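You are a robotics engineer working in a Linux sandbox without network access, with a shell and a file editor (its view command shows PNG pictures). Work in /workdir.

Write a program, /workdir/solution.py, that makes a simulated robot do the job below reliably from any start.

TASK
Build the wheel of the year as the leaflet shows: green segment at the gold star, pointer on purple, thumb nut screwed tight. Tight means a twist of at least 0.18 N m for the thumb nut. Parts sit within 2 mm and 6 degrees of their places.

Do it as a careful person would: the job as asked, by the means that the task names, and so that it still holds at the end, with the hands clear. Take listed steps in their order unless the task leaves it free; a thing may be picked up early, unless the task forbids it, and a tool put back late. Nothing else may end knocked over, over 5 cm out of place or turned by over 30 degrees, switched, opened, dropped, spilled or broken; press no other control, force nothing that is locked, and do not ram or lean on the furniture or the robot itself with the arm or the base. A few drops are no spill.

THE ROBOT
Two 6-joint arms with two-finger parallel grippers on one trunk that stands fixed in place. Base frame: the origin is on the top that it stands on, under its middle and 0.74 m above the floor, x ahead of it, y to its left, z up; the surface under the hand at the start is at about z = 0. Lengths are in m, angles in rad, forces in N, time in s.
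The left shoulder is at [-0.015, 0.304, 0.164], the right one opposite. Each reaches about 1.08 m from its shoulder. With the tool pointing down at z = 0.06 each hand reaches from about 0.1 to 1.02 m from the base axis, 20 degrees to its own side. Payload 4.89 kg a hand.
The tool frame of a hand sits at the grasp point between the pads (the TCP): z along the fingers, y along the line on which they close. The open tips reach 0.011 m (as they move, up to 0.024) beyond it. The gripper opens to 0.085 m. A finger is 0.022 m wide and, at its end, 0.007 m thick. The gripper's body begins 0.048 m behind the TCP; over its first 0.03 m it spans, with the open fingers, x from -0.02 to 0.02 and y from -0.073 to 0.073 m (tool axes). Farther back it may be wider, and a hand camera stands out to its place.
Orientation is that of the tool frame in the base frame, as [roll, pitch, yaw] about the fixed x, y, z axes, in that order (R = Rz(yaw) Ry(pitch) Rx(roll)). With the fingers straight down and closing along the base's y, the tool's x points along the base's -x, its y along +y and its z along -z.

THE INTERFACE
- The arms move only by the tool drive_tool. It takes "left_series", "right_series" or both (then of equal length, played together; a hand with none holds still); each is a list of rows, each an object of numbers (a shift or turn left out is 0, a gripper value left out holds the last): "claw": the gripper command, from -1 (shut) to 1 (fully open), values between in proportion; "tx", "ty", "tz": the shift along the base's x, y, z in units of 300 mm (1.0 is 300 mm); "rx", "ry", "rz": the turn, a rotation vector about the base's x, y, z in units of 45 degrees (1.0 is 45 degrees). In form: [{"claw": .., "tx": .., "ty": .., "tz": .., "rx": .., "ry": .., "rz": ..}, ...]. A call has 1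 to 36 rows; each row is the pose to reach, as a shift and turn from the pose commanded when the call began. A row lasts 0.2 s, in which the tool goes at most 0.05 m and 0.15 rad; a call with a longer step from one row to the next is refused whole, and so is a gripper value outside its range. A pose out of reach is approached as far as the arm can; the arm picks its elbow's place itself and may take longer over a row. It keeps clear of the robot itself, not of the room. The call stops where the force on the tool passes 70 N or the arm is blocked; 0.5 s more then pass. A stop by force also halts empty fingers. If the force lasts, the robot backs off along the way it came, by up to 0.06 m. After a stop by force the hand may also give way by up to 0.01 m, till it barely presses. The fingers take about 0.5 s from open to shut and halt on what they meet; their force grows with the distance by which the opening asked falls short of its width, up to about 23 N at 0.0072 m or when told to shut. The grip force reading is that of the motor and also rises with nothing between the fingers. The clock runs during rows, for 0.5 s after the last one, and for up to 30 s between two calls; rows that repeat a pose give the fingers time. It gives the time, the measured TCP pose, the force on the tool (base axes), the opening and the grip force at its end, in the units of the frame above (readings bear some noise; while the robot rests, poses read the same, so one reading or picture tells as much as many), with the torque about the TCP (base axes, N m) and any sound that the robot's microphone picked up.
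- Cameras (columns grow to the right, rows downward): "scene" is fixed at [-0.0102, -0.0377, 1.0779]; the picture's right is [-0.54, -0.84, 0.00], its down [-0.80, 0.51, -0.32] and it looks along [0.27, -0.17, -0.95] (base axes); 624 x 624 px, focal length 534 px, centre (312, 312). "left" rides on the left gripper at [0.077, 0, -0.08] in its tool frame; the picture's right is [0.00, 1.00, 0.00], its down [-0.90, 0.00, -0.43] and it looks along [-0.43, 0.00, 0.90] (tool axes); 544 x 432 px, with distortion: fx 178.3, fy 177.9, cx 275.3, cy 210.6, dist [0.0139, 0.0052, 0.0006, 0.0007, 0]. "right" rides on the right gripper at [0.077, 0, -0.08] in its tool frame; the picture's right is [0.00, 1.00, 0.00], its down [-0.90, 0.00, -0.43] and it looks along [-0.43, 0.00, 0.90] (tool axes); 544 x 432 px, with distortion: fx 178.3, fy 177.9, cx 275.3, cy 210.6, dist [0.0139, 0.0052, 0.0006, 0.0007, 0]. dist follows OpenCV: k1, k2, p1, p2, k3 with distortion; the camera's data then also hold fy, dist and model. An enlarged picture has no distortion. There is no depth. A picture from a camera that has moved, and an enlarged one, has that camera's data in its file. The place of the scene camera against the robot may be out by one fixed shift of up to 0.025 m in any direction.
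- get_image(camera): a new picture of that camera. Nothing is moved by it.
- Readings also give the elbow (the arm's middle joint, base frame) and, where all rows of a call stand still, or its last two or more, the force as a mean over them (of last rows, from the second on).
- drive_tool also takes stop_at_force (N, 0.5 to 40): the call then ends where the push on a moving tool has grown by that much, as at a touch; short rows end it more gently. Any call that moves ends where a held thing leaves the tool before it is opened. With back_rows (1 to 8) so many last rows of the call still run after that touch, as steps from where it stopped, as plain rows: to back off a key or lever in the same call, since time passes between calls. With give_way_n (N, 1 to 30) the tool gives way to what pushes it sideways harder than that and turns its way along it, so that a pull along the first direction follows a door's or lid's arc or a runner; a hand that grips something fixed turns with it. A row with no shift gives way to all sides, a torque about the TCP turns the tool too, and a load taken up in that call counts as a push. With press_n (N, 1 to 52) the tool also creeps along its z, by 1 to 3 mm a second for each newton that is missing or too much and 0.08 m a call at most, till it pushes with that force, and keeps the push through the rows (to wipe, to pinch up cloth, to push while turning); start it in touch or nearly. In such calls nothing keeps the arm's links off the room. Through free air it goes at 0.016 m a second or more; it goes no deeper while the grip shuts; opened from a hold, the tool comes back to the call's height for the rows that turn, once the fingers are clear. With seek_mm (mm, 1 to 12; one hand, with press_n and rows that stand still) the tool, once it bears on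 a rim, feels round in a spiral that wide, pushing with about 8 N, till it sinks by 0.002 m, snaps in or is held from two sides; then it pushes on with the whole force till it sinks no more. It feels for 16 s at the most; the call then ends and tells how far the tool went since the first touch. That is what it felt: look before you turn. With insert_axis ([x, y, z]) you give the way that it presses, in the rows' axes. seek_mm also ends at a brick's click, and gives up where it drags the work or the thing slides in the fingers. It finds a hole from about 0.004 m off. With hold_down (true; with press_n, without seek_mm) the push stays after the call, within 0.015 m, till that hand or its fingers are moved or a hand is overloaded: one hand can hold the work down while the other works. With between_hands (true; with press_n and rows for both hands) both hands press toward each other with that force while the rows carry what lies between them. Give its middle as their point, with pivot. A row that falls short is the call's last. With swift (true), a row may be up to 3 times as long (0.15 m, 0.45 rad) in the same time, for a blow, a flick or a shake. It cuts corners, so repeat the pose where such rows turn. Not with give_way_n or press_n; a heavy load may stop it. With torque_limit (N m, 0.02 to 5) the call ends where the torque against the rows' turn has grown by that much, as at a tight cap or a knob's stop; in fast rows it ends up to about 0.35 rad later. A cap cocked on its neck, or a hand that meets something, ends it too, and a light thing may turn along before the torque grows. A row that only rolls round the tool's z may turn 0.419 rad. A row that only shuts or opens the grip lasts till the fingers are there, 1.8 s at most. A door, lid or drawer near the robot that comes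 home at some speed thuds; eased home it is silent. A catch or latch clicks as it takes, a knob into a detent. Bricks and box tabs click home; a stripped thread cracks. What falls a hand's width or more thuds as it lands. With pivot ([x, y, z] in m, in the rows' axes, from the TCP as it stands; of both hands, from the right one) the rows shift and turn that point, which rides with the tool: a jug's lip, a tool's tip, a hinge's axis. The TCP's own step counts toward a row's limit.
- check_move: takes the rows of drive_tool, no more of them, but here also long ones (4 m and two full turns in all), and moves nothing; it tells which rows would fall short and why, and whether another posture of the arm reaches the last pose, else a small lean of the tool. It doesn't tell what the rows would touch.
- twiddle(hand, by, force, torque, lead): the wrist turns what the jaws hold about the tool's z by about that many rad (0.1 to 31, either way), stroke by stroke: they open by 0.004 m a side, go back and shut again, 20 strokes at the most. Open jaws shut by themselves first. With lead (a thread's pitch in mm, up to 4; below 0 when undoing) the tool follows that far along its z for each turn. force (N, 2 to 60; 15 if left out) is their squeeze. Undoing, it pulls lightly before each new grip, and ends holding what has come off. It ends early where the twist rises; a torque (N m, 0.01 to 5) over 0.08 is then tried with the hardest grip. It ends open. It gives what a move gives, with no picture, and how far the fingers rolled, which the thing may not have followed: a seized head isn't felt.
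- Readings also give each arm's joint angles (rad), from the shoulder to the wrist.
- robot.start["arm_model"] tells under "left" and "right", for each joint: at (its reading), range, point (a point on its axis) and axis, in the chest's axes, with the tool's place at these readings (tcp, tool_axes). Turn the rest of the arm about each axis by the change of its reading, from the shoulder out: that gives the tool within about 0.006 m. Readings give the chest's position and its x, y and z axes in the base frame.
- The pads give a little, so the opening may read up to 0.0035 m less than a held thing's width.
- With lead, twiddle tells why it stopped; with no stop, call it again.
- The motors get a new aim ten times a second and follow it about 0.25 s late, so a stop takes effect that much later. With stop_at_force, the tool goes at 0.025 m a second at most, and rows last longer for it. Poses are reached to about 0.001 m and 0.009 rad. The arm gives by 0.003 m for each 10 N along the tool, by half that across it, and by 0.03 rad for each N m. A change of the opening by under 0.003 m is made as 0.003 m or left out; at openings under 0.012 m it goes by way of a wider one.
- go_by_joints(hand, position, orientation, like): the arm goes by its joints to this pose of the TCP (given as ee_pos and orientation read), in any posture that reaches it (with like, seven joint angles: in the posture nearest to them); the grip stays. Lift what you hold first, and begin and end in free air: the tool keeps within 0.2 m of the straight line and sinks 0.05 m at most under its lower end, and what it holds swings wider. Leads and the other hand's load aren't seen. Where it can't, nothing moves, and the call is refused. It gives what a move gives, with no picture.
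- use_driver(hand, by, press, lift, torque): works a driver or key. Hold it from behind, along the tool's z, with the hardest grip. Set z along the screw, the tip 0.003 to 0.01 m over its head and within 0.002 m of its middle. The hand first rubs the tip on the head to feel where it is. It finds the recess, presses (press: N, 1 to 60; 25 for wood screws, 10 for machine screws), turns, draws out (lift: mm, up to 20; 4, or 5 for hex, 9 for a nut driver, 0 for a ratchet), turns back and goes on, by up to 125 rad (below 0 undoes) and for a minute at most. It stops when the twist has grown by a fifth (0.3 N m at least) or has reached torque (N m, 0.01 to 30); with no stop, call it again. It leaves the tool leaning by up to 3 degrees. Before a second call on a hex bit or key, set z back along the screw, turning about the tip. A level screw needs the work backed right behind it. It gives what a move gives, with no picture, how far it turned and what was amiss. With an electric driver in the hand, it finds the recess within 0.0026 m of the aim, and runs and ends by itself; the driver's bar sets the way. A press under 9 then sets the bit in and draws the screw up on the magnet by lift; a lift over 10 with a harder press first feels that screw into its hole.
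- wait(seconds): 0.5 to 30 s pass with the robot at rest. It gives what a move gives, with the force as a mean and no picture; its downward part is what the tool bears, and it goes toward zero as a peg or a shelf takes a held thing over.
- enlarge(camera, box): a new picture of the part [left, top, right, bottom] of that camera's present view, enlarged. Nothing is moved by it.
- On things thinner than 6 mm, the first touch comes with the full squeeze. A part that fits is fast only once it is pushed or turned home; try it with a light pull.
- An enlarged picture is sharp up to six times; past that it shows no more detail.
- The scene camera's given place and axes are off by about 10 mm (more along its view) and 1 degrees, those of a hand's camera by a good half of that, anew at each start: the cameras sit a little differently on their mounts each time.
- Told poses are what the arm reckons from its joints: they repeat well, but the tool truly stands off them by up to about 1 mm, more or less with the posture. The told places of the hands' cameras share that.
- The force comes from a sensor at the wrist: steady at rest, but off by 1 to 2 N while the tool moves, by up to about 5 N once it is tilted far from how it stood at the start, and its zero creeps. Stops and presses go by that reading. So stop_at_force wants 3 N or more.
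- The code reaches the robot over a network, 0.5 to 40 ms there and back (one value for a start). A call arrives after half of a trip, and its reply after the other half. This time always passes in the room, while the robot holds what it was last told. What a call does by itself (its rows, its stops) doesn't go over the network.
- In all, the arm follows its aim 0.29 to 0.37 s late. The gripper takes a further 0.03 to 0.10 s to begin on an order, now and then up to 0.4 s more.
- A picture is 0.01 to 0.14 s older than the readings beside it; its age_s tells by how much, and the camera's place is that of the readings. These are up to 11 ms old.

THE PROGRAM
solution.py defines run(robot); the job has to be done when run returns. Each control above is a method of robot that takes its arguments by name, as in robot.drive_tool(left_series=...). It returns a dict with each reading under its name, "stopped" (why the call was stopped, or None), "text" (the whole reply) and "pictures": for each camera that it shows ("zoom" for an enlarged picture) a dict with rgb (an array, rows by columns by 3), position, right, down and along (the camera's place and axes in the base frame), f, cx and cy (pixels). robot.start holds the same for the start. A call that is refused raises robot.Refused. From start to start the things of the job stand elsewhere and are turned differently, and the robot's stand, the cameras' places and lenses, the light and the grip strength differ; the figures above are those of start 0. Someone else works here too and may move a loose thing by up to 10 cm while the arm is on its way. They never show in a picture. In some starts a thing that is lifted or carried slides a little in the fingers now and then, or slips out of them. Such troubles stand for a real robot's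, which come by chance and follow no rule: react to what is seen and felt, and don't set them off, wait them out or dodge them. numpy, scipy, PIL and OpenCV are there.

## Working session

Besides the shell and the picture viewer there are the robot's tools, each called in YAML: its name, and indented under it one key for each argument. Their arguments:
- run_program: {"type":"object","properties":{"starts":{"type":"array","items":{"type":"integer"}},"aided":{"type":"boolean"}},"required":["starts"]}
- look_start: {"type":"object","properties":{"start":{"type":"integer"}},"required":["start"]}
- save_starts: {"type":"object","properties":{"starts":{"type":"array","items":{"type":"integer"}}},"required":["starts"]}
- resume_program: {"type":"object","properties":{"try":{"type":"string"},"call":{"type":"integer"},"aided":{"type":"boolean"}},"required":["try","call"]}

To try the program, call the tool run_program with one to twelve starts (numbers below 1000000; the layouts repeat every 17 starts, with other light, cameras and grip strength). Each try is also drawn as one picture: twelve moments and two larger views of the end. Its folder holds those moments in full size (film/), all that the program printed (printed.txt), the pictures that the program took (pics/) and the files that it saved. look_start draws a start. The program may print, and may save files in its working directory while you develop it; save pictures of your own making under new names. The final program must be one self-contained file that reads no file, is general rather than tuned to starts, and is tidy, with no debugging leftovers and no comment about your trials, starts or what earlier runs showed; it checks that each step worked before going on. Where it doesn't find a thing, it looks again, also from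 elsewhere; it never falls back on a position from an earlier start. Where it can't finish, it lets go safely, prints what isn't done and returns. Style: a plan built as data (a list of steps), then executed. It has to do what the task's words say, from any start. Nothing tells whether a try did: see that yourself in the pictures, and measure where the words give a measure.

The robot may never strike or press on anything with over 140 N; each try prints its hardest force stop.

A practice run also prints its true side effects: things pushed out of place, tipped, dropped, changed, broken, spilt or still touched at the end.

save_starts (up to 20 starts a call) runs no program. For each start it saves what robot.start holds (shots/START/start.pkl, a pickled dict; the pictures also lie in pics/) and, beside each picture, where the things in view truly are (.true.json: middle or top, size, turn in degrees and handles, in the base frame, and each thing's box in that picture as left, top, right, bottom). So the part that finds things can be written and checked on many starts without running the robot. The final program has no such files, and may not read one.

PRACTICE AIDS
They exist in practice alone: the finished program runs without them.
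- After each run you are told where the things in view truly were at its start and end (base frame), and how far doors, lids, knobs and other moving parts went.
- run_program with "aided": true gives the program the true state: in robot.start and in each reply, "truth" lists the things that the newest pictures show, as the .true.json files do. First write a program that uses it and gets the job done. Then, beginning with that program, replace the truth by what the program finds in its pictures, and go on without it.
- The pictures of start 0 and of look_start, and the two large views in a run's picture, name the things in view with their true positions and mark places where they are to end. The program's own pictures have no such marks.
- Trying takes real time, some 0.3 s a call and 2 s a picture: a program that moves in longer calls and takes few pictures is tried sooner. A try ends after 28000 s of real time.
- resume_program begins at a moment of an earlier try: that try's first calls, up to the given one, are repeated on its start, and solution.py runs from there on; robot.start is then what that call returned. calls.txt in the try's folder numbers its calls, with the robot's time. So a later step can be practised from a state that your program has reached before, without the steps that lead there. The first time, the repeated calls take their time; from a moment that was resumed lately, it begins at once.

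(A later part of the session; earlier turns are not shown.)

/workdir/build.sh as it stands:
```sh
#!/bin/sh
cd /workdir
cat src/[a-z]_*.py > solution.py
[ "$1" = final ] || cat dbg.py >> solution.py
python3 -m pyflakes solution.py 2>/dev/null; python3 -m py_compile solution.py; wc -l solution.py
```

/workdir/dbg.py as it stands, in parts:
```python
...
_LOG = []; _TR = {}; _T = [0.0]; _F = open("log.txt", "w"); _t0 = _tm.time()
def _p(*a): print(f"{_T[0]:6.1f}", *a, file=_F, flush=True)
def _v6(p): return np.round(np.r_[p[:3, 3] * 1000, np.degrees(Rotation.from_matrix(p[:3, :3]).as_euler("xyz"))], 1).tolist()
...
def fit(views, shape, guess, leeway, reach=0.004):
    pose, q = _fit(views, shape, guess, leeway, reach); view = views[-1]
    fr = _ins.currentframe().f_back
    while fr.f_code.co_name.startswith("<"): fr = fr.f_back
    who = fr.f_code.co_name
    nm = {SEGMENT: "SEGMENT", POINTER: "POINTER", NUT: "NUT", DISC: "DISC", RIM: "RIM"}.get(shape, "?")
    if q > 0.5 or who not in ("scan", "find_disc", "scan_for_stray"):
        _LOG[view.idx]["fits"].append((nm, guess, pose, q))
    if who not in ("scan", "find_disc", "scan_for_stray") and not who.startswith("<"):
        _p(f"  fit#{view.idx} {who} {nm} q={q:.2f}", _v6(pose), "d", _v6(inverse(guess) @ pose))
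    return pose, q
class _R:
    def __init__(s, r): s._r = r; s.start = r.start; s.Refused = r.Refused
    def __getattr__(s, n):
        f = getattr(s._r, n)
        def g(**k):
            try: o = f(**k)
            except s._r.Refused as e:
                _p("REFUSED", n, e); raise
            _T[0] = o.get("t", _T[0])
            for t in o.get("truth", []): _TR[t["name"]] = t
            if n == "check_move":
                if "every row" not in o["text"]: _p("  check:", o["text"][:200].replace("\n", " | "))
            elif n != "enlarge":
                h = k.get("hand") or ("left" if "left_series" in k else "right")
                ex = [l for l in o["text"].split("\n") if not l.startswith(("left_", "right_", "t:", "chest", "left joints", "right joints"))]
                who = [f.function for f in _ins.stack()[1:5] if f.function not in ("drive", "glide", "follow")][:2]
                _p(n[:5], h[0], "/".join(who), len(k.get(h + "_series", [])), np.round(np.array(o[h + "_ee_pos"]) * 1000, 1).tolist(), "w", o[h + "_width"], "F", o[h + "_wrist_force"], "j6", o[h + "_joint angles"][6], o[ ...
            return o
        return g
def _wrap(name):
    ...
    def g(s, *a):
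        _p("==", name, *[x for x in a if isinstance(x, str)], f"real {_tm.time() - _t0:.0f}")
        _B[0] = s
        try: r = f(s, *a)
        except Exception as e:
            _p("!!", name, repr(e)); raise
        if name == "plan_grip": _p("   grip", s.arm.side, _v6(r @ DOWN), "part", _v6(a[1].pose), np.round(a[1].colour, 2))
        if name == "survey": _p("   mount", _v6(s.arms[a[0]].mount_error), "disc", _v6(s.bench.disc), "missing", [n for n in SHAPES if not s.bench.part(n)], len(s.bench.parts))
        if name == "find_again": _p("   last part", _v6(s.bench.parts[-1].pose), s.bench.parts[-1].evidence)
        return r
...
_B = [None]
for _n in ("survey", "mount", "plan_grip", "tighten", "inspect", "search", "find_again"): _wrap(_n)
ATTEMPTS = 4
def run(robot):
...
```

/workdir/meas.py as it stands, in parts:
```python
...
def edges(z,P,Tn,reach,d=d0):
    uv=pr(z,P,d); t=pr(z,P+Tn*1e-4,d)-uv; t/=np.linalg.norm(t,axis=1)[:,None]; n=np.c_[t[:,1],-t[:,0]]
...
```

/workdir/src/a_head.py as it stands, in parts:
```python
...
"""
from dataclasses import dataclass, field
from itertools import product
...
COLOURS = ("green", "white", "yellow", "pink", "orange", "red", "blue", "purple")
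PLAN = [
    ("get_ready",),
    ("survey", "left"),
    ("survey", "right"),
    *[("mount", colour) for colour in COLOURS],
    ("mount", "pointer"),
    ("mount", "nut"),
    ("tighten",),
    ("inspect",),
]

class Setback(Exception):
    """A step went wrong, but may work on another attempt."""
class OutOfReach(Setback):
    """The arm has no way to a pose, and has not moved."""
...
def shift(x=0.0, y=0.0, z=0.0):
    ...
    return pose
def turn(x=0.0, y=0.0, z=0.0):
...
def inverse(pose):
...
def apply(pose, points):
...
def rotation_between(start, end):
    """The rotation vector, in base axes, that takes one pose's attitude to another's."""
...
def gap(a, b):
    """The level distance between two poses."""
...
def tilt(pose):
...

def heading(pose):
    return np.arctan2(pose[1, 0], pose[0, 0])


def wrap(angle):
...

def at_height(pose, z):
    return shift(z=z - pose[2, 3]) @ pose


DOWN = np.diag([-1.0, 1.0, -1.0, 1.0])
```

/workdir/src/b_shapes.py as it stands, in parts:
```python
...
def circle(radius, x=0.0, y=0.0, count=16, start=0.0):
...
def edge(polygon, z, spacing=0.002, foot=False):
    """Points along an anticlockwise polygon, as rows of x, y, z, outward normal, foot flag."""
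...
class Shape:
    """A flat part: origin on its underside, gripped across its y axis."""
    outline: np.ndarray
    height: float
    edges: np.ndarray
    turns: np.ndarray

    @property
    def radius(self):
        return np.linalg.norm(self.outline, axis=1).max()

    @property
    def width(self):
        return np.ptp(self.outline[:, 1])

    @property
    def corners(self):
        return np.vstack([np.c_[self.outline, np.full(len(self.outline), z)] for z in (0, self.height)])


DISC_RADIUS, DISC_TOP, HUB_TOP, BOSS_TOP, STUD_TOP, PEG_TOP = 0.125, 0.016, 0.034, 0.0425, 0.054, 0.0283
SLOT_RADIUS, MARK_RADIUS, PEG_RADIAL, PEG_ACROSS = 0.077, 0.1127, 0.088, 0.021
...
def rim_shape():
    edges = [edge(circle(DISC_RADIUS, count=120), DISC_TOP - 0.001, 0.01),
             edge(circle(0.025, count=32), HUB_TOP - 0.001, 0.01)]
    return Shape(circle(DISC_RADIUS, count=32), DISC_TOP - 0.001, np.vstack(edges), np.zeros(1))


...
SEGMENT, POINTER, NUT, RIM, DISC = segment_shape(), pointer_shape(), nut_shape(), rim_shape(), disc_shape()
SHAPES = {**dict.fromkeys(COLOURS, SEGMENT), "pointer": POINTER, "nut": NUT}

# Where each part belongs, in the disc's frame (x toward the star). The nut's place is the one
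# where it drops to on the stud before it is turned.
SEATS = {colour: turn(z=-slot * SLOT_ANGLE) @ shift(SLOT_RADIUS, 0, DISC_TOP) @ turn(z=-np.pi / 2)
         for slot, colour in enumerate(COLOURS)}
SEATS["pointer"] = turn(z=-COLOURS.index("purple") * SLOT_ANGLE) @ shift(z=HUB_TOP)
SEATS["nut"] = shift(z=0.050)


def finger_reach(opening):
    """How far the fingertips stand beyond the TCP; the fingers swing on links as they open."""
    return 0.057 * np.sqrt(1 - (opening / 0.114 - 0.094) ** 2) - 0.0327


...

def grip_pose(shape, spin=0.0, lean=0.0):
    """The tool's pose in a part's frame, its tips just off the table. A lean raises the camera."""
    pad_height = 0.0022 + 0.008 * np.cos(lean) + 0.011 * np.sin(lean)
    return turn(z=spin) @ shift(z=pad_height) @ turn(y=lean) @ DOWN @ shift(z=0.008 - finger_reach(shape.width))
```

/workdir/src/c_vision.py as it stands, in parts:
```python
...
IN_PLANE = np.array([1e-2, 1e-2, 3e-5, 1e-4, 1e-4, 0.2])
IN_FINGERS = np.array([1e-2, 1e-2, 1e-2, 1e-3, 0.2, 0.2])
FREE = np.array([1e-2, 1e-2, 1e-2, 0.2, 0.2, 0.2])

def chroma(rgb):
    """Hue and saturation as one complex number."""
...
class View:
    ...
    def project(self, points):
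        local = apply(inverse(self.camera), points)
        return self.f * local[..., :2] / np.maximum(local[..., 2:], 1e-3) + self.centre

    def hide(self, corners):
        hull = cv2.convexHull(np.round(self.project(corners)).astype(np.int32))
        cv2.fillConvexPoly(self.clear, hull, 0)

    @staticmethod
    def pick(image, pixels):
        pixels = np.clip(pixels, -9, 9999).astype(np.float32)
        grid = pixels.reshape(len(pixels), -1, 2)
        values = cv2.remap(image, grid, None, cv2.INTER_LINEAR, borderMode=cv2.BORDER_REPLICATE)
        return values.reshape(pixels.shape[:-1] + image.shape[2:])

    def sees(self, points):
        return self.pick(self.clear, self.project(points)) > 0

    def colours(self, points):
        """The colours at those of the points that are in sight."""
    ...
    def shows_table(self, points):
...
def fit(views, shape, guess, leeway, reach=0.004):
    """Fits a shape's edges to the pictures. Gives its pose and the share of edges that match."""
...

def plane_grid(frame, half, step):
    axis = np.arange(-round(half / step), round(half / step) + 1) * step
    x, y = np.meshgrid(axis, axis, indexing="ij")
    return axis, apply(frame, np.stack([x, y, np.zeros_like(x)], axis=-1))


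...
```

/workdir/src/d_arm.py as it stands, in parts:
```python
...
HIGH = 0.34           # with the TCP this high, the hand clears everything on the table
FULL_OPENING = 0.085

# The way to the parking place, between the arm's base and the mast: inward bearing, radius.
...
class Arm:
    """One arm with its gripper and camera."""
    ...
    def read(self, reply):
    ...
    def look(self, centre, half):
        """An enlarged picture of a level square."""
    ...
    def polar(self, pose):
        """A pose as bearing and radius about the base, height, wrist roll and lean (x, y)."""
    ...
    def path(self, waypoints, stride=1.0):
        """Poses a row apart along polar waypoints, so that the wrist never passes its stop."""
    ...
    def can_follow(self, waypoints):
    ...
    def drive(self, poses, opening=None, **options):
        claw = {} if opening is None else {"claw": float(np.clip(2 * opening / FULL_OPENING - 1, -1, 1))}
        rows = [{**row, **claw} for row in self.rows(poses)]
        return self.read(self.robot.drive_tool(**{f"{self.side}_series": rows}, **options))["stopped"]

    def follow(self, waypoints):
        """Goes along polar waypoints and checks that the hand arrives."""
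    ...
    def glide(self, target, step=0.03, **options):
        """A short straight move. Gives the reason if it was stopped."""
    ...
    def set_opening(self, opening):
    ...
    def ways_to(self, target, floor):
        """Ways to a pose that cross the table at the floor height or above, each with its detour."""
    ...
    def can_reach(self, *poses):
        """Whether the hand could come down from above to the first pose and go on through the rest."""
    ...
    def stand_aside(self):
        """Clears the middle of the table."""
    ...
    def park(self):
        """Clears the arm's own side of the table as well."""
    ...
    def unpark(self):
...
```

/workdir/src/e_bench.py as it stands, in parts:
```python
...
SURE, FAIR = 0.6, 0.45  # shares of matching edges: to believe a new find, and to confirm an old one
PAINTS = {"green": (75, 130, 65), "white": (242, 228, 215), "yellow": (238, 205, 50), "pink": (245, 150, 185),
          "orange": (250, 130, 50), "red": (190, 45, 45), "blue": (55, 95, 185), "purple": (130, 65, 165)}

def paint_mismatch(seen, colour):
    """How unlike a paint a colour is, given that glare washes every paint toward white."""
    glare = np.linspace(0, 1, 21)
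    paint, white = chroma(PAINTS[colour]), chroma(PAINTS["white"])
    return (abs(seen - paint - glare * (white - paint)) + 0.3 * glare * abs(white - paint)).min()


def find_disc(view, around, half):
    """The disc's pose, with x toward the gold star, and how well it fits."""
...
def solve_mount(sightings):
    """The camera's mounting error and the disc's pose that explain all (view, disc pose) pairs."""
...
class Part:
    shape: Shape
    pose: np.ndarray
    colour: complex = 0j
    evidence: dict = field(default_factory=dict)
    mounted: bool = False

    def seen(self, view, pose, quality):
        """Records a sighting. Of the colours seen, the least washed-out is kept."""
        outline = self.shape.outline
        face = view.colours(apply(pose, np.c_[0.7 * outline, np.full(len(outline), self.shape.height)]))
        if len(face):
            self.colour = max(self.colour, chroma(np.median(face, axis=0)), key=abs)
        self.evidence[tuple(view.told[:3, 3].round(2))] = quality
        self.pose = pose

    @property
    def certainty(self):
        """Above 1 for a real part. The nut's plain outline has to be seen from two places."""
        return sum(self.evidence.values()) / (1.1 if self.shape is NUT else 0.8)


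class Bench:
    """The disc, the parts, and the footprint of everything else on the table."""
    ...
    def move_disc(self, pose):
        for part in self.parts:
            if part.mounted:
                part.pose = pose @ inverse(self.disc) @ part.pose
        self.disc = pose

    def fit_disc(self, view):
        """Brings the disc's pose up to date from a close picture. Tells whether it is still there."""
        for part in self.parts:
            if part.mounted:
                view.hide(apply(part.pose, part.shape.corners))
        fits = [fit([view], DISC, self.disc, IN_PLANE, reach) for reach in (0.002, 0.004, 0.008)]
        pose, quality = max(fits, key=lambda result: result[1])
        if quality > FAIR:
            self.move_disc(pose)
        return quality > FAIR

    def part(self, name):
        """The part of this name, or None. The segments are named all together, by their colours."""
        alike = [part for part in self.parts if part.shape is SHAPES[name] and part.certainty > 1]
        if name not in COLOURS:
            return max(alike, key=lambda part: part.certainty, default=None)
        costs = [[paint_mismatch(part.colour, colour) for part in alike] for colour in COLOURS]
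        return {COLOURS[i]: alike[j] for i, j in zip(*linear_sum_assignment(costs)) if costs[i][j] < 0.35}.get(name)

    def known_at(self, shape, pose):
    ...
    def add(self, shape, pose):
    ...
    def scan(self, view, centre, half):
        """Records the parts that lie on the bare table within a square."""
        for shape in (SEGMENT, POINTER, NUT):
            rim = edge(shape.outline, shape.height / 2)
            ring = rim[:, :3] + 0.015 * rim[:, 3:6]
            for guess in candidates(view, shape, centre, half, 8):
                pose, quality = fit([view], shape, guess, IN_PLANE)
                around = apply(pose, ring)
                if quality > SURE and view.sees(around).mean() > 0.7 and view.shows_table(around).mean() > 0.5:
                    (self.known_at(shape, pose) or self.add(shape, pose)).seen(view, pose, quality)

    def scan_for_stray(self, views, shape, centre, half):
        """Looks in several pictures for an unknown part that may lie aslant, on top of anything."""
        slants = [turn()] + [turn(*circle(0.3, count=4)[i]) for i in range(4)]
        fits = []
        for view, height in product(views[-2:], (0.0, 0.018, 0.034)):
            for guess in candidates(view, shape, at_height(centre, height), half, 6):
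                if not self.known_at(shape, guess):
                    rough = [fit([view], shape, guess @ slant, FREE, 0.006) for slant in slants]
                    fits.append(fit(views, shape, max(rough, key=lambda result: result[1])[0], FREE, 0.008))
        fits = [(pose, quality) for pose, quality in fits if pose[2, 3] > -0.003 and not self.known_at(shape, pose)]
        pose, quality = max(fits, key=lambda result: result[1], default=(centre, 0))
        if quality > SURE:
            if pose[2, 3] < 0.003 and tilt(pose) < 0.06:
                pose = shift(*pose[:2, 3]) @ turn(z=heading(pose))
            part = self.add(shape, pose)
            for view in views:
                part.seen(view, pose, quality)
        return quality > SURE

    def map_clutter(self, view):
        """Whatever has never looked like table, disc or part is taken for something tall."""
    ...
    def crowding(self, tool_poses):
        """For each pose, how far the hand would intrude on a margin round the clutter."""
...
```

```bash
cd /workdir && cp -r src src_v2 && python3 - <<'E'
import re
def sub(path, old, new, count=1):
    s=open(path).read(); assert old in s, (path, old); open(path,'w').write(s.replace(old,new,count))
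A,B,C,D,E_,F='src/a_head.py src/b_shapes.py src/c_vision.py src/d_arm.py src/e_bench.py src/f_job.py'.split()
sub(A,'''    ("mount", "pointer"),
    ("mount", "nut"),
    ("tighten",),
    ("inspect",),
''','''    ("inspect", *COLOURS),
    ("mount", "pointer"),
    ("mount", "nut"),
    ("tighten",),
    ("inspect", *COLOURS, "pointer", "nut"),
    ("withdraw",),
''')
sub(A,'from dataclasses import','from collections import Counter\nfrom dataclasses import')
sub(B,'DISC_RADIUS, DISC_TOP, HUB_TOP, BOSS_TOP, STUD_TOP, PEG_TOP = 0.125, 0.016, 0.034, 0.0425, 0.054, 0.0283',
      'DISC_RADIUS, DISC_TOP, PEG_TOP, HUB_TOP, STUD_TOP = 0.125, 0.016, 0.0283, 0.033, 0.054')
sub(B,'edge(circle(0.025, count=32), HUB_TOP - 0.001, 0.01)','edge(circle(0.025, count=32), HUB_TOP, 0.01)')
sub(B,'''# Where each part belongs, in the disc's frame (x toward the star). The nut's place is the one
# where it drops to on the stud before it is turned.
''','''# Where each part belongs, in the disc's frame (x toward the star).
''')
sub(B,'SEATS["nut"] = shift(z=0.050)','SEATS["nut"] = shift(z=HUB_TOP + POINTER.height)')
s=open(B).read()
i=s.index('def grip_pose')
s=s[:i]+'''class Grip:
    """A way to take a part, the tips just off the table. Spin turns it; lean raises the camera."""

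    def __init__(self, shape, spin=0.0, lean=0.0):
        def span(angle):
            points = apply(turn(z=-angle), edge(shape.outline, 0, 0.001)[:, :3])
            across = points[abs(points[:, 0]) < 0.011, 1]
            return np.ptp(across), (across.min() + across.max()) / 2

        self.lean = lean
        self.width, middle = span(spin)
        self.wobble = self.width - min(span(spin + change)[0] for change in (-0.1, 0, 0.1))
        self.opening = min(self.width + 0.014, FULL_OPENING)
        self.can_seat = lean == 0 if shape is NUT else abs(np.sin(spin)) < 0.01
        pad_height = 0.0022 + 0.008 * np.cos(lean) + 0.011 * np.sin(lean)
        self.pose = (turn(z=spin) @ shift(0, middle, pad_height) @ turn(y=lean)
                     @ DOWN @ shift(z=0.008 - finger_reach(self.width)))


def grips_of(shape):
    grips = [Grip(shape, *angles) for angles in product(np.arange(16) * np.pi / 8, np.radians([0, 15, 30, 42]))]
    return [grip for grip in grips if grip.width < FULL_OPENING - 0.007]
'''
s=s.replace('''def finger_reach(opening):''','''# ---------------------------------------------------------------- the hand

FULL_OPENING = 0.085


def finger_reach(opening):''')
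s=s.replace('''    @property
    def width(self):
        return np.ptp(self.outline[:, 1])

''','')
s=s.replace('"""A flat part: origin on its underside, gripped across its y axis."""','"""A flat part, with its origin on its underside."""')
open(B,'w').write(s)
sub(D,'FULL_OPENING = 0.085\n','')
sub(C,'''FREE = np''','''UP_AND_DOWN = np.array([1e-4, 1e-4, 1e-2, 1e-4, 1e-4, 1e-4])
FREE = np''')
sub(C,'''def plane_grid(''','''def best_fit(view, shape, guesses, leeway, reaches):
    fits = [fit([view], shape, guess, leeway, reach) for guess, reach in product(guesses, reaches)]
    return max(fits, key=lambda result: result[1])


def plane_grid(''')

sub(E_,'''def paint_mismatch(seen, colour):
    """How unlike a paint a colour is, given that glare washes every paint toward white."""
    glare = np.linspace(0, 1, 21)
    paint, white = chroma(PAINTS[colour]), chroma(PAINTS["white"])
    return (abs(seen - paint - glare * (white - paint)) + 0.3 * glare * abs(white - paint)).min()


''','')
sub(E_,'''    mounted: bool = False

    def seen(self, view, pose, quality):
        """Records a sighting. Of the colours seen, the least washed-out is kept."""
        outline = self.shape.outline
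        face = view.colours(apply(pose, np.c_[0.7 * outline, np.full(len(outline), self.shape.height)]))
        if len(face):
            self.colour = max(self.colour, chroma(np.median(face, axis=0)), key=abs)
        self.evidence[tuple(view.told[:3, 3].round(2))] = quality
        self.pose = pose
''','''    seen_close: bool = False
    mounted: bool = False
    missed_grips: int = 0

    def seen(self, view, pose, quality, close=False):
        """Records a sighting. Of the colours seen, the least washed-out is kept."""
        face = view.colours(apply(pose, edge(self.shape.outline, self.shape.height)[:, :3] * (0.8, 0.8, 1)))
        if close:
            face = face[np.argsort(-abs(chroma(face)))[:len(face) // 3]]
        if len(face) > 10:
            self.colour = max(self.colour, chroma(np.median(face, axis=0)), key=abs)
            self.seen_close |= close
        self.evidence[tuple(view.told[:3, 3].round(2))] = quality
        self.pose = pose

    def mismatch(self, colour):
        """How unlike a paint the part looks. From afar, glare may wash any paint toward white."""
        if self.seen_close:
            return -0.5 if colour == min(COLOURS, key=lambda other: abs(self.colour - chroma(PAINTS[other]))) else 1
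        glare = np.linspace(0, 1, 21) * (chroma(PAINTS["white"]) - chroma(PAINTS[colour]))
        return (abs(self.colour - chroma(PAINTS[colour]) - glare) + 0.3 * abs(glare)).min()
''')
sub(E_,'''        fits = [fit([view], DISC, self.disc, IN_PLANE, reach) for reach in (0.002, 0.004, 0.008)]
        pose, quality = max(fits, key=lambda result: result[1])
''','''        pose, quality = best_fit(view, DISC, [self.disc], IN_PLANE, (0.002, 0.004, 0.008))
''')
sub(E_,'''        for part in self.parts:
            if part.mounted:
                view.hide(apply(part.pose, part.shape.corners))
''','''        view = view.without(*[(part.shape, part.pose) for part in self.parts if part.mounted])
''')
sub(C,'''    @staticmethod
    def pick(''','''    def without(self, *things):
        """The same view with these things (shape, pose) masked as well."""
        view = copy(self)
        view.clear = self.clear.copy()
        for shape, pose in things:
            view.hide(apply(pose, shape.corners))
        return view

    @staticmethod
    def pick(''')
sub(A,'from dataclasses import','from copy import copy\nfrom dataclasses import')
sub(E_,'paint_mismatch(part.colour, colour)','part.mismatch(colour)')
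sub(E_,'''                around = apply(pose, ring)
                if quality > SURE and view.sees(around).mean() > 0.7 and view.shows_table(around).mean() > 0.5:
                    (self.known_at(shape, pose) or self.add(shape, pose)).seen(view, pose, quality)
''','''                around, known = apply(pose, ring), self.known_at(shape, pose)
                sight = view.sees(around)
                if quality > SURE and sight.mean() > (0.3 if known else 0.7) \\
                        and view.shows_table(around)[sight].mean() > 0.5:
                    (known or self.add(shape, pose)).seen(view, pose, quality)
''')
sub(E_,'''                    rough = [fit([view], shape, guess @ slant, FREE, 0.006) for slant in slants]
                    fits.append(fit(views, shape, max(rough, key=lambda result: result[1])[0], FREE, 0.008))
''','''                    rough, _ = best_fit(view, shape, [guess @ slant for slant in slants], FREE, [0.006])
                    fits.append(fit(views, shape, rough, FREE, 0.008))
''')
s=open(E_).read()
s+='''
    def obstruction(self, part, grip):
        """How far the disc or another part would stand above the tips, where the fingers close."""
        things = [(DISC, self.disc)] + [(other.shape, other.pose) for other in self.parts
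                                        if other is not part and other.certainty > 1]
        points = np.vstack([apply(pose, shape.edges[:, :3]) for shape, pose in things])
        x, y, z = apply(inverse(part.pose @ grip.pose), points).T
        between = (abs(x) < 0.013) & (abs(y) < grip.opening / 2 + 0.009)
        return np.max(finger_reach(grip.width) - z[between], initial=0)

    def free_spot(self, part, bases):
        """The nearest place on the table with room for the part and the fingers, in both arms' reach."""
        def distance(point):
            return np.linalg.norm(self.cells[..., :2] - point[:2], axis=2)

        slack = [self.room - 0.1, distance(self.disc[:, 3]) - DISC_RADIUS - 0.06, self.cells[..., 0] - 0.12]
        slack += [0.26 - abs(distance(base) - 0.53) for base in bases]
        slack += [distance(other.pose[:, 3]) - other.shape.radius - part.shape.radius - 0.02
                  for other in self.parts if other is not part and other.certainty > 1]
        cost = distance(part.pose[:, 3]) + 10 * np.maximum(-np.min(slack, axis=0), 0) + ~self.open
        return shift(*self.cells.reshape(-1, 3)[cost.argmin()]) @ turn(z=heading(part.pose))
'''
open(E_,'w').write(s)
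E
cat > src/f_job.py <<'E'


# ---------------------------------------------------------------- the job

ATTEMPTS = 10
CARRY_HEIGHT = 0.048  # of a carried part's underside
# Heights above its seat at which a part is lined up, may first touch, and comes to rest unturned.
HOVER = {SEGMENT: 0.028, POINTER: 0.029, NUT: 0.020}
ENTRY = {SEGMENT: 0.0175, POINTER: 0.012, NUT: 0.0125}
REST = {SEGMENT: 0.0, POINTER: 0.0, NUT: 0.007}
TWIST, PITCH = 0.28, 0.00125

# Where the hands look from, for the left arm: x, y, yaw. The right arm's are mirrored.
LOOKOUTS = ((0.38, 0.04, 0.0), (0.40, 0.38, 1.4), (0.22, -0.25, -1.5))
MORE_LOOKOUTS = ((0.28, 0.22, 2.2), (0.48, 0.25, 0.3), (0.42, 0.55, 0.6), (0.30, -0.34, -0.4), (0.25, 0.0, 2.0))
# Yaw and offsets from the disc's middle for the pictures that calibrate a camera.
CALIBRATION = ((1.0, 0.02, 0.04, 0.14), (0.3, 0.02, -0.05, 0.11), (-0.4, 0.03, 0.05, 0.12), (-1.0, 0.02, -0.04, 0.15),
               (0.0, 0.02, 0.0, 0.2))


@dataclass
class Load:
    """A part in the fingers, and its pose in the tool frame."""
    part: Part
    hold: np.ndarray


class Builder:
    def __init__(self, robot):
        self.robot = robot
        self.arms = {side: Arm(robot, side) for side in ("left", "right")}
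        self.arm = self.arms["left"]
        self.bench = Bench()
        self.grips = {shape: grips_of(shape) for shape in (SEGMENT, POINTER, NUT)}
        self.grips_used = Counter()
        self.load = None

    # ---- getting about

    def get_ready(self):
        for arm in sorted(self.arms.values(), key=lambda arm: abs(arm.pose[1, 3])):
            arm.stand_aside()

    def work_with(self, arm, place=None):
        """Makes room for an arm to work at a place, or anywhere."""
        other = self.arms["right" if arm.side == "left" else "left"]
        if place is None or max(other.sign * pose[1, 3] for pose in (place, self.bench.disc)) > 0.13:
            if not other.parked and not arm.parked:
                arm.stand_aside()
            other.park()
        other.stand_aside()
        arm.unpark()
        self.arm = arm

    def travel(self, target):
        """Goes to a pose by the lowest, shortest way that is in reach and clear of the clutter."""
        arm, load = self.arm, self.load
        floor = max(CARRY_HEIGHT - (target @ load.hold)[2, 3], 0) + target[2, 3] if load else 0.11
        usual = self.bench.crowding([arm.pose, target]).max()

        def cost(option):
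            way, detour = option
            crossing = arm.path(way[1:4]) or [target]
            hits_stud = bool(load) and self.bench.hits_stud([pose @ load.hold for pose in crossing])
            return np.maximum(self.bench.crowding(crossing) - usual, 0).sum() + detour + 100 * hits_stud

        for way, _ in sorted(arm.ways_to(target, floor), key=cost):
            if arm.can_follow(way):
                return arm.follow(way)
        raise OutOfReach(f"the {arm.side} arm has no way to {target[:3, 3].round(2)}")

    def visit(self, poses):
        """Goes to each of the poses that is in reach, and yields there."""
        for pose in poses:
            try:
                self.travel(pose)
            except OutOfReach:
                continue
            yield pose

    def withdraw(self):
        self.clear_hand()
        self.arm.stand_aside()

    # ---- looking

    def lookouts(self, places):
        return [shift(x, self.arm.sign * y, HIGH) @ turn(z=self.arm.sign * yaw) @ DOWN for x, y, yaw in places]

    def viewpoints(self, place):
        """Poses that show a place from several sides."""
        yaw = heading(self.arm.pose @ DOWN) - 0.5 * self.arm.polar(self.arm.pose)[3]
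        poses = [shift(*place[:2, 3]) @ turn(z=yaw + spin) @ shift(0.02, 0, 0.2) @ DOWN
                 for spin in (0.6, -0.6, -1.7, 1.7, 2.8)]
        return [pose if self.bench.crowding([pose])[0] < 0.5 else at_height(pose, HIGH) for pose in poses]

    def sight_disc(self, poses):
        for pose in self.visit(poses + self.lookouts(LOOKOUTS + MORE_LOOKOUTS)):
            below = shift(*apply(pose, (0.05, 0, 0))[:2])
            view = self.arm.look(below, 0.28)
            disc, quality = find_disc(view, below, 0.22)
            if quality > FAIR:
                return view, disc
        raise Setback("the disc is not to be seen")

    def find_disc_again(self):
        _, disc = self.sight_disc(self.viewpoints(self.bench.disc)[:2])
        self.bench.move_disc(shift(*disc[:2, 3]) @ turn(z=heading(disc)))

    def calibrate(self):
        arm = self.arm
        arm.mount_error = np.eye(4)
        view, disc = self.sight_disc([])
        around = apply(disc, np.c_[circle(DISC_RADIUS + 0.02, count=90), np.zeros(90)])
        arm.table_colour = chroma(np.median(view.colours(around), axis=0))
        sightings = [(view, disc)]
        middle = shift(*disc[:2, 3])
        for _ in self.visit([middle @ turn(z=yaw) @ shift(*offset) @ DOWN for yaw, *offset in CALIBRATION]):
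            arm.mount_error, disc = solve_mount(sightings)
            view = arm.look(middle, 0.13)
            seen, quality = find_disc(view, disc, 0.03)
            if quality > SURE and gap(seen, disc) < 0.02 and abs(wrap(heading(seen) - heading(disc))) < 0.1:
                sightings.append((view, seen))
            if len(sightings) == 5:
                break
        if len(sightings) < 4:
            raise Setback(f"too few clear pictures to calibrate the {arm.side} camera")
        arm.mount_error, self.bench.disc = solve_mount(sightings)

    def look_both_ways(self):
        for across in (-0.16, 0.16):
            centre = shift(*apply(self.arm.pose, (0.04, across, 0))[:2])
            view = self.arm.look(centre, 0.19)
            self.bench.scan(view, centre, 0.24)
            self.bench.map_clutter(view)

    def survey(self, side):
        self.work_with(self.arms[side])
        self.calibrate()
        for _ in self.visit(self.lookouts(LOOKOUTS)):
            self.look_both_ways()

    def look_round(self, shape, place):
        """Looks round a place for a stray part, however it lies. Tells whether there is one."""
        centre, views = shift(*place[:2, 3]), []
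        for _ in self.visit(self.viewpoints(centre)):
            views.append(self.arm.look(centre, 0.14))
            if len(views) > 1 and self.bench.scan_for_stray(views, shape, centre, 0.13):
                return True
        return False

    def search(self, name):
        """Looks over the whole table, and on the disc, until the part is found."""
        for arm in sorted(self.arms.values(), key=lambda arm: arm is not self.arm):
            self.work_with(arm)
            for _ in self.visit(self.lookouts(MORE_LOOKOUTS + LOOKOUTS)):
                self.look_both_ways()
                if self.bench.part(name):
                    return
            if self.look_round(SHAPES[name], self.bench.disc) and self.bench.part(name):
                return
        raise Setback(f"the {name} part is not to be seen")

    def find_again(self, part, place):
        """Forgets a part that is not where it was thought to be, and looks for it round a place."""
        self.bench.parts.remove(part)
        self.look_round(part.shape, place)

    def check_place(self, part):
        """Looks at a loose part from close by, and brings its pose up to date."""
        view = self.arm.look(part.pose, 0.06)
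        pose, quality = best_fit(view, part.shape, [part.pose], IN_PLANE, (0.004, 0.008))
        if quality < FAIR:
            self.find_again(part, part.pose)
            raise Setback("the part was not where it had been seen")
        part.seen(view, pose, quality, close=True)

    def is_seated(self, view, shape, seat):
        pose, quality = fit([view], shape, seat, IN_PLANE, 0.002)
        return quality > FAIR and gap(pose, seat) < 0.0018 and np.linalg.norm(rotation_between(seat, pose)) < 0.08

    # ---- handling

    def plan_grip(self, name, part, grips, goal):
        """Brings out an arm that can take the part to its goal, and gives the best grip for that."""
        def strain(arm):
            radius = arm.polar(part.pose @ DOWN)[1]
            return max(radius - 0.85, 0.26 - radius, 0), radius

        def cost(grip):
            poses = [place @ grip.pose for place in (part.pose, goal)]
            rolls = sum(self.arm.polar(pose)[3] ** 2 for pose in poses)
            return (self.bench.crowding(poses).sum() + 1000 * (self.bench.obstruction(part, grip) + grip.wobble)
                    + 10 * grip.lean + 0.02 * rolls + 0.5 * self.grips_used[name, grip])

        for arm in sorted(self.arms.values(), key=strain) if grips else ():
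            self.work_with(arm, part.pose)
            for grip in sorted(grips, key=cost):
                poses = [place @ grip.pose for place in (part.pose, goal)]
                if all(arm.can_reach(shift(z=0.065) @ pose, pose) for pose in poses):
                    self.grips_used[name, grip] += 1
                    return grip
        raise OutOfReach(f"neither arm reaches the {name} part")

    def pick(self, name, part, grip):
        arm, shape = self.arm, part.shape
        self.travel(shift(z=0.065) @ part.pose @ grip.pose)
        self.check_place(part)
        arm.glide(part.pose @ shift(z=shape.height + 0.005) @ grip.pose, opening=grip.opening)
        self.check_place(part)
        if self.bench.part(name) is not part:
            raise Setback(f"from close by, this is not the {name} part")
        arm.glide(part.pose @ grip.pose, 0.004, stop_at_force=5)
        if (inverse(part.pose) @ arm.pose)[2, 3] - grip.pose[2, 3] < shape.height - 0.006:
            arm.set_opening(0)
            if -0.004 - 8 * grip.wobble < arm.opening - grip.width < 0.004:
                self.load, arm.laden = Load(part, inverse(arm.pose) @ part.pose), True
                return arm.glide(shift(z=0.025) @ arm.pose, 0.015)
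        part.missed_grips += 1
        self.let_go(grip.opening)
        raise Setback(f"the fingers did not get round the {name} part")

    def fetch(self, name, part):
        """Takes up a part so that it can be seated. One that lies awkwardly is moved out first."""
        def grip_for_seating():
            grips = [grip for grip in self.grips[part.shape]
                     if grip.can_seat and self.bench.obstruction(part, grip) < 0.004 and part.missed_grips < 2]
            return self.plan_grip(name, part, grips, self.bench.seat(name))

        try:
            grip = grip_for_seating()
        except OutOfReach:
            spot = self.free_spot(part)
            self.pick(name, part, self.plan_grip(name, part, self.grips[part.shape], spot))
            self.set_down(spot)
            grip = grip_for_seating()
        self.pick(name, part, grip)

    def free_spot(self, part):
        return self.bench.free_spot(part, [arm.base for arm in self.arms.values()])

    def let_go(self, opening=None):
        arm = self.arm
        arm.set_opening(opening or arm.opening + 0.012)
        self.load, arm.laden = None, False
        arm.glide(shift(z=0.06) @ arm.pose)

    def set_down(self, spot):
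        """Puts the held part on the table."""
        part, target = self.load.part, spot @ inverse(self.load.hold)
        self.travel(shift(z=0.025) @ target)
        self.arm.glide(shift(z=-0.001) @ target, 0.002, stop_at_force=4)
        self.let_go()
        part.pose, part.missed_grips = spot, 0

    def clear_hand(self):
        """After a setback: puts a held part down, or finds a dropped one."""
        arm, load = self.arm, self.load
        if load:
            arm.read(self.robot.wait(seconds=0.5))
            if arm.opening > 0.008:
                return self.set_down(self.free_spot(load.part))
            self.let_go(FULL_OPENING)
            self.find_again(load.part, arm.pose)

    def measure_hold(self, view):
        """Finds the held part in a picture; it may have slid or tipped in the fingers."""
        load, shape = self.load, self.load.part.shape
        guesses = [shift(z=-slide) @ self.arm.pose @ load.hold @ turn(y=tip)
                   for slide, tip in product((0, 0.004, 0.008), (0, -0.2, 0.2))]
        held, quality = best_fit(view, shape, guesses, FREE if shape is NUT else IN_FINGERS, (0.002, 0.006))
        if quality < SURE:
            raise Setback("the part is not seen in the fingers")
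        load.hold = inverse(self.arm.pose) @ held
        return held

    def hover_pose(self, name):
        return shift(z=HOVER[SHAPES[name]]) @ self.bench.seat(name) @ inverse(self.load.hold)

    def line_up(self, name):
        """Brings the held part exactly above its seat, by seeing both in one picture."""
        arm = self.arm
        for _ in range(5):
            view = arm.look(shift(*(arm.pose[:3, 3] + self.bench.disc[:3, 3]) / 2), 0.1)
            held = self.measure_hold(view)
            if not self.bench.fit_disc(view.without((SHAPES[name], held))):
                self.find_disc_again()
                self.travel(self.hover_pose(name))
                continue
            goal = self.hover_pose(name)
            if gap(arm.pose, goal) < 0.0012 and np.linalg.norm(rotation_between(arm.pose, goal)) < 0.03:
                return
            arm.glide(goal)
        raise Setback(f"the {name} part cannot be lined up with its seat")

    def lower_home(self, name):
        """Lowers the part onto its seat, feeling its way if it catches. Tells whether it got there."""
        arm, shape = self.arm, SHAPES[name]
        home = self.bench.seat(name) @ inverse(self.load.hold)

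        def is_home():
            if arm.opening < 0.008:
                raise Setback(f"the {name} part slipped from the fingers")
            return arm.pose[2, 3] - home[2, 3] < REST[shape] + 0.0028

        heights = np.r_[ENTRY[shape], np.arange(ENTRY[shape], REST[shape] - 0.004, -0.002)]
        arm.drive([shift(z=z) @ home for z in heights], stop_at_force=5)
        if not is_home():
            arm.drive([arm.pose] * 3, press_n=12, seek_mm=2, insert_axis=[0, 0, -1])
        return is_home()

    def place(self, name):
        self.travel(self.hover_pose(name))
        for _ in range(3):
            self.line_up(name)
            if self.lower_home(name):
                return
            self.arm.glide(at_height(self.arm.pose, self.hover_pose(name)[2, 3]), 0.01)
        raise Setback(f"the {name} part does not go onto its seat")

    def mount(self, name):
        self.clear_hand()
        if not self.bench.part(name):
            self.search(name)
        part = self.bench.part(name)
        self.fetch(name, part)
        self.place(name)
        part.pose = shift(z=REST[part.shape]) @ self.bench.seat(name)
        if part.shape is NUT:
            self.turn_nut(2 * np.pi)
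            part.pose = shift(z=-PITCH) @ part.pose
        self.let_go()
        if not self.is_seated(self.arm.look(part.pose, 0.06), part.shape, part.pose):
            if self.doubtful({name: part.pose}):
                self.find_again(part, part.pose)
                raise Setback(f"the {name} part is not seated")
        part.mounted = True

    # ---- the nut

    def turn_nut(self, angle):
        """Screws the nut down by an angle, or up if below 0. Tells whether it has become tight."""
        reply = self.robot.twiddle(hand=self.arm.side, by=-SCREW * -angle, force=15, torque=TWIST,
                                   lead=float(1000 * PITCH * np.sign(angle)))
        return "torque asked for" in (self.arm.read(reply)["stopped"] or "")

    def nut_height(self):
        """How far the nut stands above its seat."""
        self.travel(at_height(self.arm.pose, 0.135) @ shift(*apply(inverse(self.arm.pose), self.bench.disc[:3, 3])[:2]))
        view = self.arm.look(self.bench.disc, 0.11)
        if not self.bench.fit_disc(view):
            self.find_disc_again()
            raise Setback("the disc was not where it had been seen")
        seat = self.bench.seat("nut")
        pose, quality = best_fit(view, NUT, [shift(z=z) @ seat for z in (0, 0.003, 0.006)], UP_AND_DOWN, [0.002])
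        if quality < FAIR:
            raise Setback("the nut is not seen on the stud")
        self.bench.part("nut").pose = pose
        return pose[2, 3] - seat[2, 3]

    def work_nut(self, angle):
        """Takes the nut where it stands, well above the pointer, turns it and lets go."""
        arm = self.arm
        grip = Grip(NUT, heading(arm.pose @ DOWN))
        target = shift(*self.bench.part("nut").pose[:3, 3]) @ shift(z=0.003) @ grip.pose
        arm.glide(shift(z=0.02) @ target, opening=grip.opening)
        arm.glide(target, 0.004, stop_at_force=5)
        tight = self.turn_nut(angle)
        self.let_go()
        return tight

    def tighten(self):
        height = self.nut_height()
        for _ in range(4):
            tight = self.work_nut(min(2 * np.pi * (height / PITCH + 1), 20))
            height = self.nut_height()
            if tight and height < 0.002:
                return
            if tight:
                self.work_nut(-2 * np.pi)
                raise Setback("the nut binds before it is down")
        raise Setback("the nut does not become tight")

    # ---- checking

    def doubtful(self, places):
        """The names of those parts that no picture of the wheel shows in their places."""
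        places = {name: inverse(self.bench.disc) @ pose for name, pose in places.items()}
        for _ in self.visit(self.viewpoints(self.bench.disc)):
            view = self.arm.look(self.bench.disc, 0.12)
            if not self.bench.fit_disc(view):
                self.find_disc_again()
                continue
            places = {name: pose for name, pose in places.items()
                      if not self.is_seated(view, SHAPES[name], self.bench.disc @ pose)}
            if not places:
                break
        return list(places)

    def inspect(self, *names):
        amiss = self.doubtful({name: self.bench.seat(name) for name in names})
        if amiss and "pointer" not in names:
            for name in amiss:
                if self.bench.part(name):
                    self.bench.part(name).mounted = False
                self.mount(name)
        if amiss:
            raise Setback("not seen in place: " + ", ".join(amiss))


def carry_out(builder, step, *arguments):
    """Attempts a step until it has worked. Tells whether it has."""
    for _ in range(ATTEMPTS):
        try:
            getattr(builder, step)(*arguments)
            return True
        except (Setback, builder.robot.Refused) as setback:
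            print(step, *arguments, "-", setback)
    return False


def run(robot):
    builder = Builder(robot)
    for index, step in enumerate(PLAN):
        if not carry_out(builder, *step):
            carry_out(builder, "withdraw")
            print("Not done:", "; ".join(" ".join(step) for step in PLAN[index:] if step != ("withdraw",)))
            return
    print("The wheel is built: segments and pointer seen in place, thumb nut tight.")
E
sed -i 's/by=-SCREW \* -angle/by=float(angle)/' src/f_job.py
```

```text
(no output)
```

```bash
cd /workdir && cat > ed.py <<'E'
def sub(path, old, new, count=1):
    s=open(path).read(); assert old in s, (path, old); open(path,'w').write(s.replace(old,new,count))
A,B,C,D,E_,F='src/a_head.py src/b_shapes.py src/c_vision.py src/d_arm.py src/e_bench.py src/f_job.py'.split()
E
python3 - <<'E'
from ed import *
sub(D,'''        return self.read(self.robot.drive_tool(**{f"{self.side}_series": rows}, **options))["stopped"]
''','''        stopped = self.read(self.robot.drive_tool(**{f"{self.side}_series": rows}, **options))["stopped"] or ""
        if self.laden and (self.opening < EMPTY or "left the tool" in stopped):
            raise Setback("the part has slipped from the fingers")
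        return stopped
''')
sub(B,'FULL_OPENING = 0.085\n','FULL_OPENING, EMPTY = 0.085, 0.008\n')
sub(F,'''                self.load, arm.laden = Load(part, inverse(arm.pose) @ part.pose), True
                return arm.glide(shift(z=0.025) @ arm.pose, 0.015)
''','''                self.load, arm.laden = Load(part, inverse(arm.pose) @ part.pose), True
                arm.glide(shift(z=0.025) @ arm.pose, 0.015)
                return
''')
sub(F,'''        arm.set_opening(opening or arm.opening + 0.012)
        self.load, arm.laden = None, False
''','''        self.load, arm.laden = None, False
        arm.set_opening(opening or arm.opening + 0.012)
''')
sub(F,'''        if load:
            arm.read(self.robot.wait(seconds=0.5))
            if arm.opening > 0.008:
                return self.set_down(self.free_spot(load.part))
            self.let_go(FULL_OPENING)
            self.find_again(load.part, arm.pose)
''','''        if not load:
            return
        arm.read(self.robot.wait(seconds=0.5))
        if arm.opening < EMPTY:
            self.let_go(FULL_OPENING)
            self.find_again(load.part, arm.pose)
        else:
            self.set_down(load.part.pose if lies_flat(load.part.pose) else self.free_spot(load.part))
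''')
sub(A,'''def heading(pose):''','''def lies_flat(pose):
    return pose[2, 3] < 0.003 and tilt(pose) < 0.06


def heading(pose):''')
sub(A,'''def at_height(''','''def on_table(pose):
    return shift(*pose[:2, 3]) @ turn(z=heading(pose))


def at_height(''')
sub(E_,'''            if pose[2, 3] < 0.003 and tilt(pose) < 0.06:
                pose = shift(*pose[:2, 3]) @ turn(z=heading(pose))
''','''            pose = on_table(pose) if lies_flat(pose) else pose
''')
sub(F,'self.bench.move_disc(shift(*disc[:2, 3]) @ turn(z=heading(disc)))','self.bench.move_disc(on_table(disc))')
sub(F,'''        def is_home():
            if arm.opening < 0.008:
                raise Setback(f"the {name} part slipped from the fingers")
            return''','''        def is_home():
            return''')
sub(F,'''        part.pose = shift(z=REST[part.shape]) @ self.bench.seat(name)
        if part.shape is NUT:
            self.turn_nut(2 * np.pi)
            part.pose = shift(z=-PITCH) @ part.pose
        self.let_go()
        if not self.is_seated(self.arm.look(part.pose, 0.06), part.shape, part.pose):
            if self.doubtful({name: part.pose}):
                self.find_again(part, part.pose)
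                raise Setback(f"the {name} part is not seated")
        part.mounted = True
''','''        if part.shape is NUT:
            self.turn_nut(2 * np.pi)
        self.let_go()
        part.pose = shift(z=max(REST[part.shape] - PITCH, 0)) @ self.bench.seat(name)
        part.mounted = True
        if not self.is_seated(self.arm.look(part.pose, 0.06), part.shape, part.pose) and self.doubtful({name: part.pose}):
            self.find_again(part, part.pose)
            raise Setback(f"the {name} part is not seated")
''')
sub(F,'''        self.travel(at_height(self.arm.pose, 0.135) @ shift(*apply(inverse(self.arm.pose), self.bench.disc[:3, 3])[:2]))
''','''        self.travel(shift(*self.bench.disc[:2, 3], 0.135) @ turn(z=heading(self.arm.pose @ DOWN)) @ DOWN)
''')
sub(F,'1000 * (self.bench.obstruction(part, grip) + grip.wobble)','1000 * self.bench.obstruction(part, grip) + 2000 * grip.wobble')
sub('dbg.py','''_v6(r @ DOWN), "part"''','''_v6(r.pose @ DOWN), round(r.width, 3), "part"''')
sub('dbg.py','ATTEMPTS = 4','ATTEMPTS = 6')
sub('dbg.py','''    while fr.f_code.co_name.startswith("<"): fr = fr.f_back
''','''    while fr.f_code.co_name.startswith("<"): fr = fr.f_back
    if fr.f_code.co_name == "_best_fit0": return pose, q
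''')
sub('dbg.py','''class _R:''','''_best_fit0 = best_fit
_best_fit0.__code__ = _best_fit0.__code__.replace(co_name="_best_fit0")
def best_fit(view, shape, guesses, leeway, reaches):
    pose, q = _best_fit0(view, shape, guesses, leeway, reaches)
    who = _ins.currentframe().f_back.f_code.co_name
    nm = {SEGMENT: "SEGMENT", POINTER: "POINTER", NUT: "NUT", DISC: "DISC", RIM: "RIM"}.get(shape, "?")
    if who != "scan_for_stray":
        _LOG[view.idx]["fits"].append((nm, guesses[0], pose, q))
        _p(f"  fit#{view.idx} {who} {nm} q={q:.2f}", _v6(pose), "d", _v6(inverse(guesses[0]) @ pose))
    return pose, q
class _R:''')
sub('dbg.py','''if not l.startswith(("left_",''','''if not l.startswith(("head pan", "stopped in row", "left_",''')
sub('dbg.py','''o["stopped"] or "", " | "''','''(o["stopped"] or "").split("; the commanded")[0], " | "''')
sub('dbg.py','''h = k.get("hand") or ("left" if "left_series" in k else "right")''','''h = k.get("hand") or ("left" if "left_series" in k else "right" if "right_series" in k else _B[0].arm.side)''')
sub('dbg.py','"search", "find_again")','"search", "find_again", "set_down", "find_disc_again")')
E
./build.sh; python3 - <<'E'
from vt import *
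for sh in (SEGMENT,POINTER,NUT):
    print([(round(np.degrees(heading(g.pose@DOWN))),round(g.width*1000,1),round(g.wobble*1000,1),bool(g.can_seat),(g.pose[:3,3]*1000).round(1).tolist()) for g in grips_of(sh) if g.lean==0][:9])
E
```

```text
1269 solution.py
[(0, np.float64(50.0), np.float64(0.0), True, [0.0, -0.0, 23.0]), (22, np.float64(60.0), np.float64(3.2), False, [0.4, -0.9, 20.9]), (45, np.float64(70.1), np.float64(2.9), False, [-1.9, 1.9, 18.2]), (68, np.float64(70.8), np.float64(0.0), False, [-6.0, 2.5, 17.9]), (90, np.float64(71.2), np.float64(0.0), False, [0.0, 0.0, 17.8]), (112, np.float64(70.8), np.float64(0.0), False, [6.0, 2.5, 17.9]), (135, np.float64(70.1), np.float64(2.9), False, [1.9, 1.9, 18.2]), (158, np.float64(60.0), np.float64(3.2), False, [-0.4, -0.9, 20.9]), (180, np.float64(50.0), np.float64(0.0), True, [-0.0, -0.0, 23.0])]
[(0, np.float64(35.5), np.float64(0.0), True, [0.0, 0.0, 25.1]), (22, np.float64(37.3), np.float64(1.2), False, [0.4, -0.9, 24.9]), (45, np.float64(44.9), np.float64(2.5), False, [3.4, -3.4, 23.9]), (68, np.float64(62.1), np.float64(6.4), False, [12.4, -5.1, 20.4]), (112, np.float64(62.1), np.float64(6.4), False, [12.4, 5.1, 20.4]), (135, np.float64(44.9), np.float64(2.5), False, [3.4, 3.4, 23.9]), (158, np.float64(37.3), np.float64(1.2), False, [0.4, 0.9, 24.9]), (180, np.float64(35.5), np.float64(0.0), True, [0.0, 0.0, 25.1]), (-158, np.float64(37.3), np.float64(1.2), False, [0.4, -0.9, 24.9])]
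[(0, np.float64(29.5), np.float64(0.0), True, [0.0, 0.0, 25.7]), (22, np.float64(29.5), np.float64(0.0), True, [0.0, 0.0, 25.7]), (45, np.float64(29.5), np.float64(0.0), True, [0.0, 0.0, 25.7]), (68, np.float64(29.5), np.float64(0.0), True, [-0.0, 0.0, 25.7]), (90, np.float64(29.5), np.float64(0.0), True, [0.0, 0.0, 25.7]), (112, np.float64(29.5), np.float64(0.0), True, [-0.0, -0.0, 25.7]), (135, np.float64(29.5), np.float64(0.0), True, [0.0, 0.0, 25.7]), (158, np.float64(29.5), np.float64(0.0), True, [0.0, 0.0, 25.7]), (180, np.float64(29.5), np.float64(0.0), True, [0.0, 0.0, 25.7])]
```

```bash
cd /workdir && python3 - <<'E'
from ed import *
sub(B,'''        def span(angle):
            points = apply(turn(z=-angle), edge(shape.outline, 0, 0.001)[:, :3])
            across = points[abs(points[:, 0]) < 0.011, 1]
''','''        rim = edge(shape.outline, 0, 0.001)[:, :3]

        def span(twist=0.0, slide=0.0):
            points = apply(turn(z=-spin - twist), rim)
            across = points[abs(points[:, 0] - slide) < 0.011, 1]
''')
sub(B,'''span(spin)
        self.wobble = self.width - min(span(spin + change)[0] for change in (-0.1, 0, 0.1))
''','''span()
        # How much farther the fingers could close if the part twisted or slid a little.
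        self.wobble = self.width - min(span(*change)[0] for change in product((-0.1, 0, 0.1), (-0.004, 0, 0.004)))
''')
E
./build.sh; python3 - <<'E'
from vt import *
t=time.time()
for sh in (SEGMENT,POINTER,NUT):
    print([(round(np.degrees(heading(g.pose@DOWN))),float(round(g.wobble*1000,1))) for g in grips_of(sh) if g.lean==0][:9])
print(time.time()-t)
E
```

```text
1272 solution.py
[(0, 0.0), (22, 4.0), (45, 4.3), (68, 0.0), (90, 3.0), (112, 0.0), (135, 4.3), (158, 4.0), (180, 0.0)]
[(0, 0.0), (22, 1.4), (45, 4.6), (68, 10.9), (112, 10.9), (135, 4.6), (158, 1.4), (180, 0.0), (-158, 1.4)]
[(0, 0.0), (22, 0.0), (45, 0.0), (68, 0.0), (90, 0.0), (112, 0.0), (135, 0.0), (158, 0.0), (180, 0.0)]
0.1712782382965088
```

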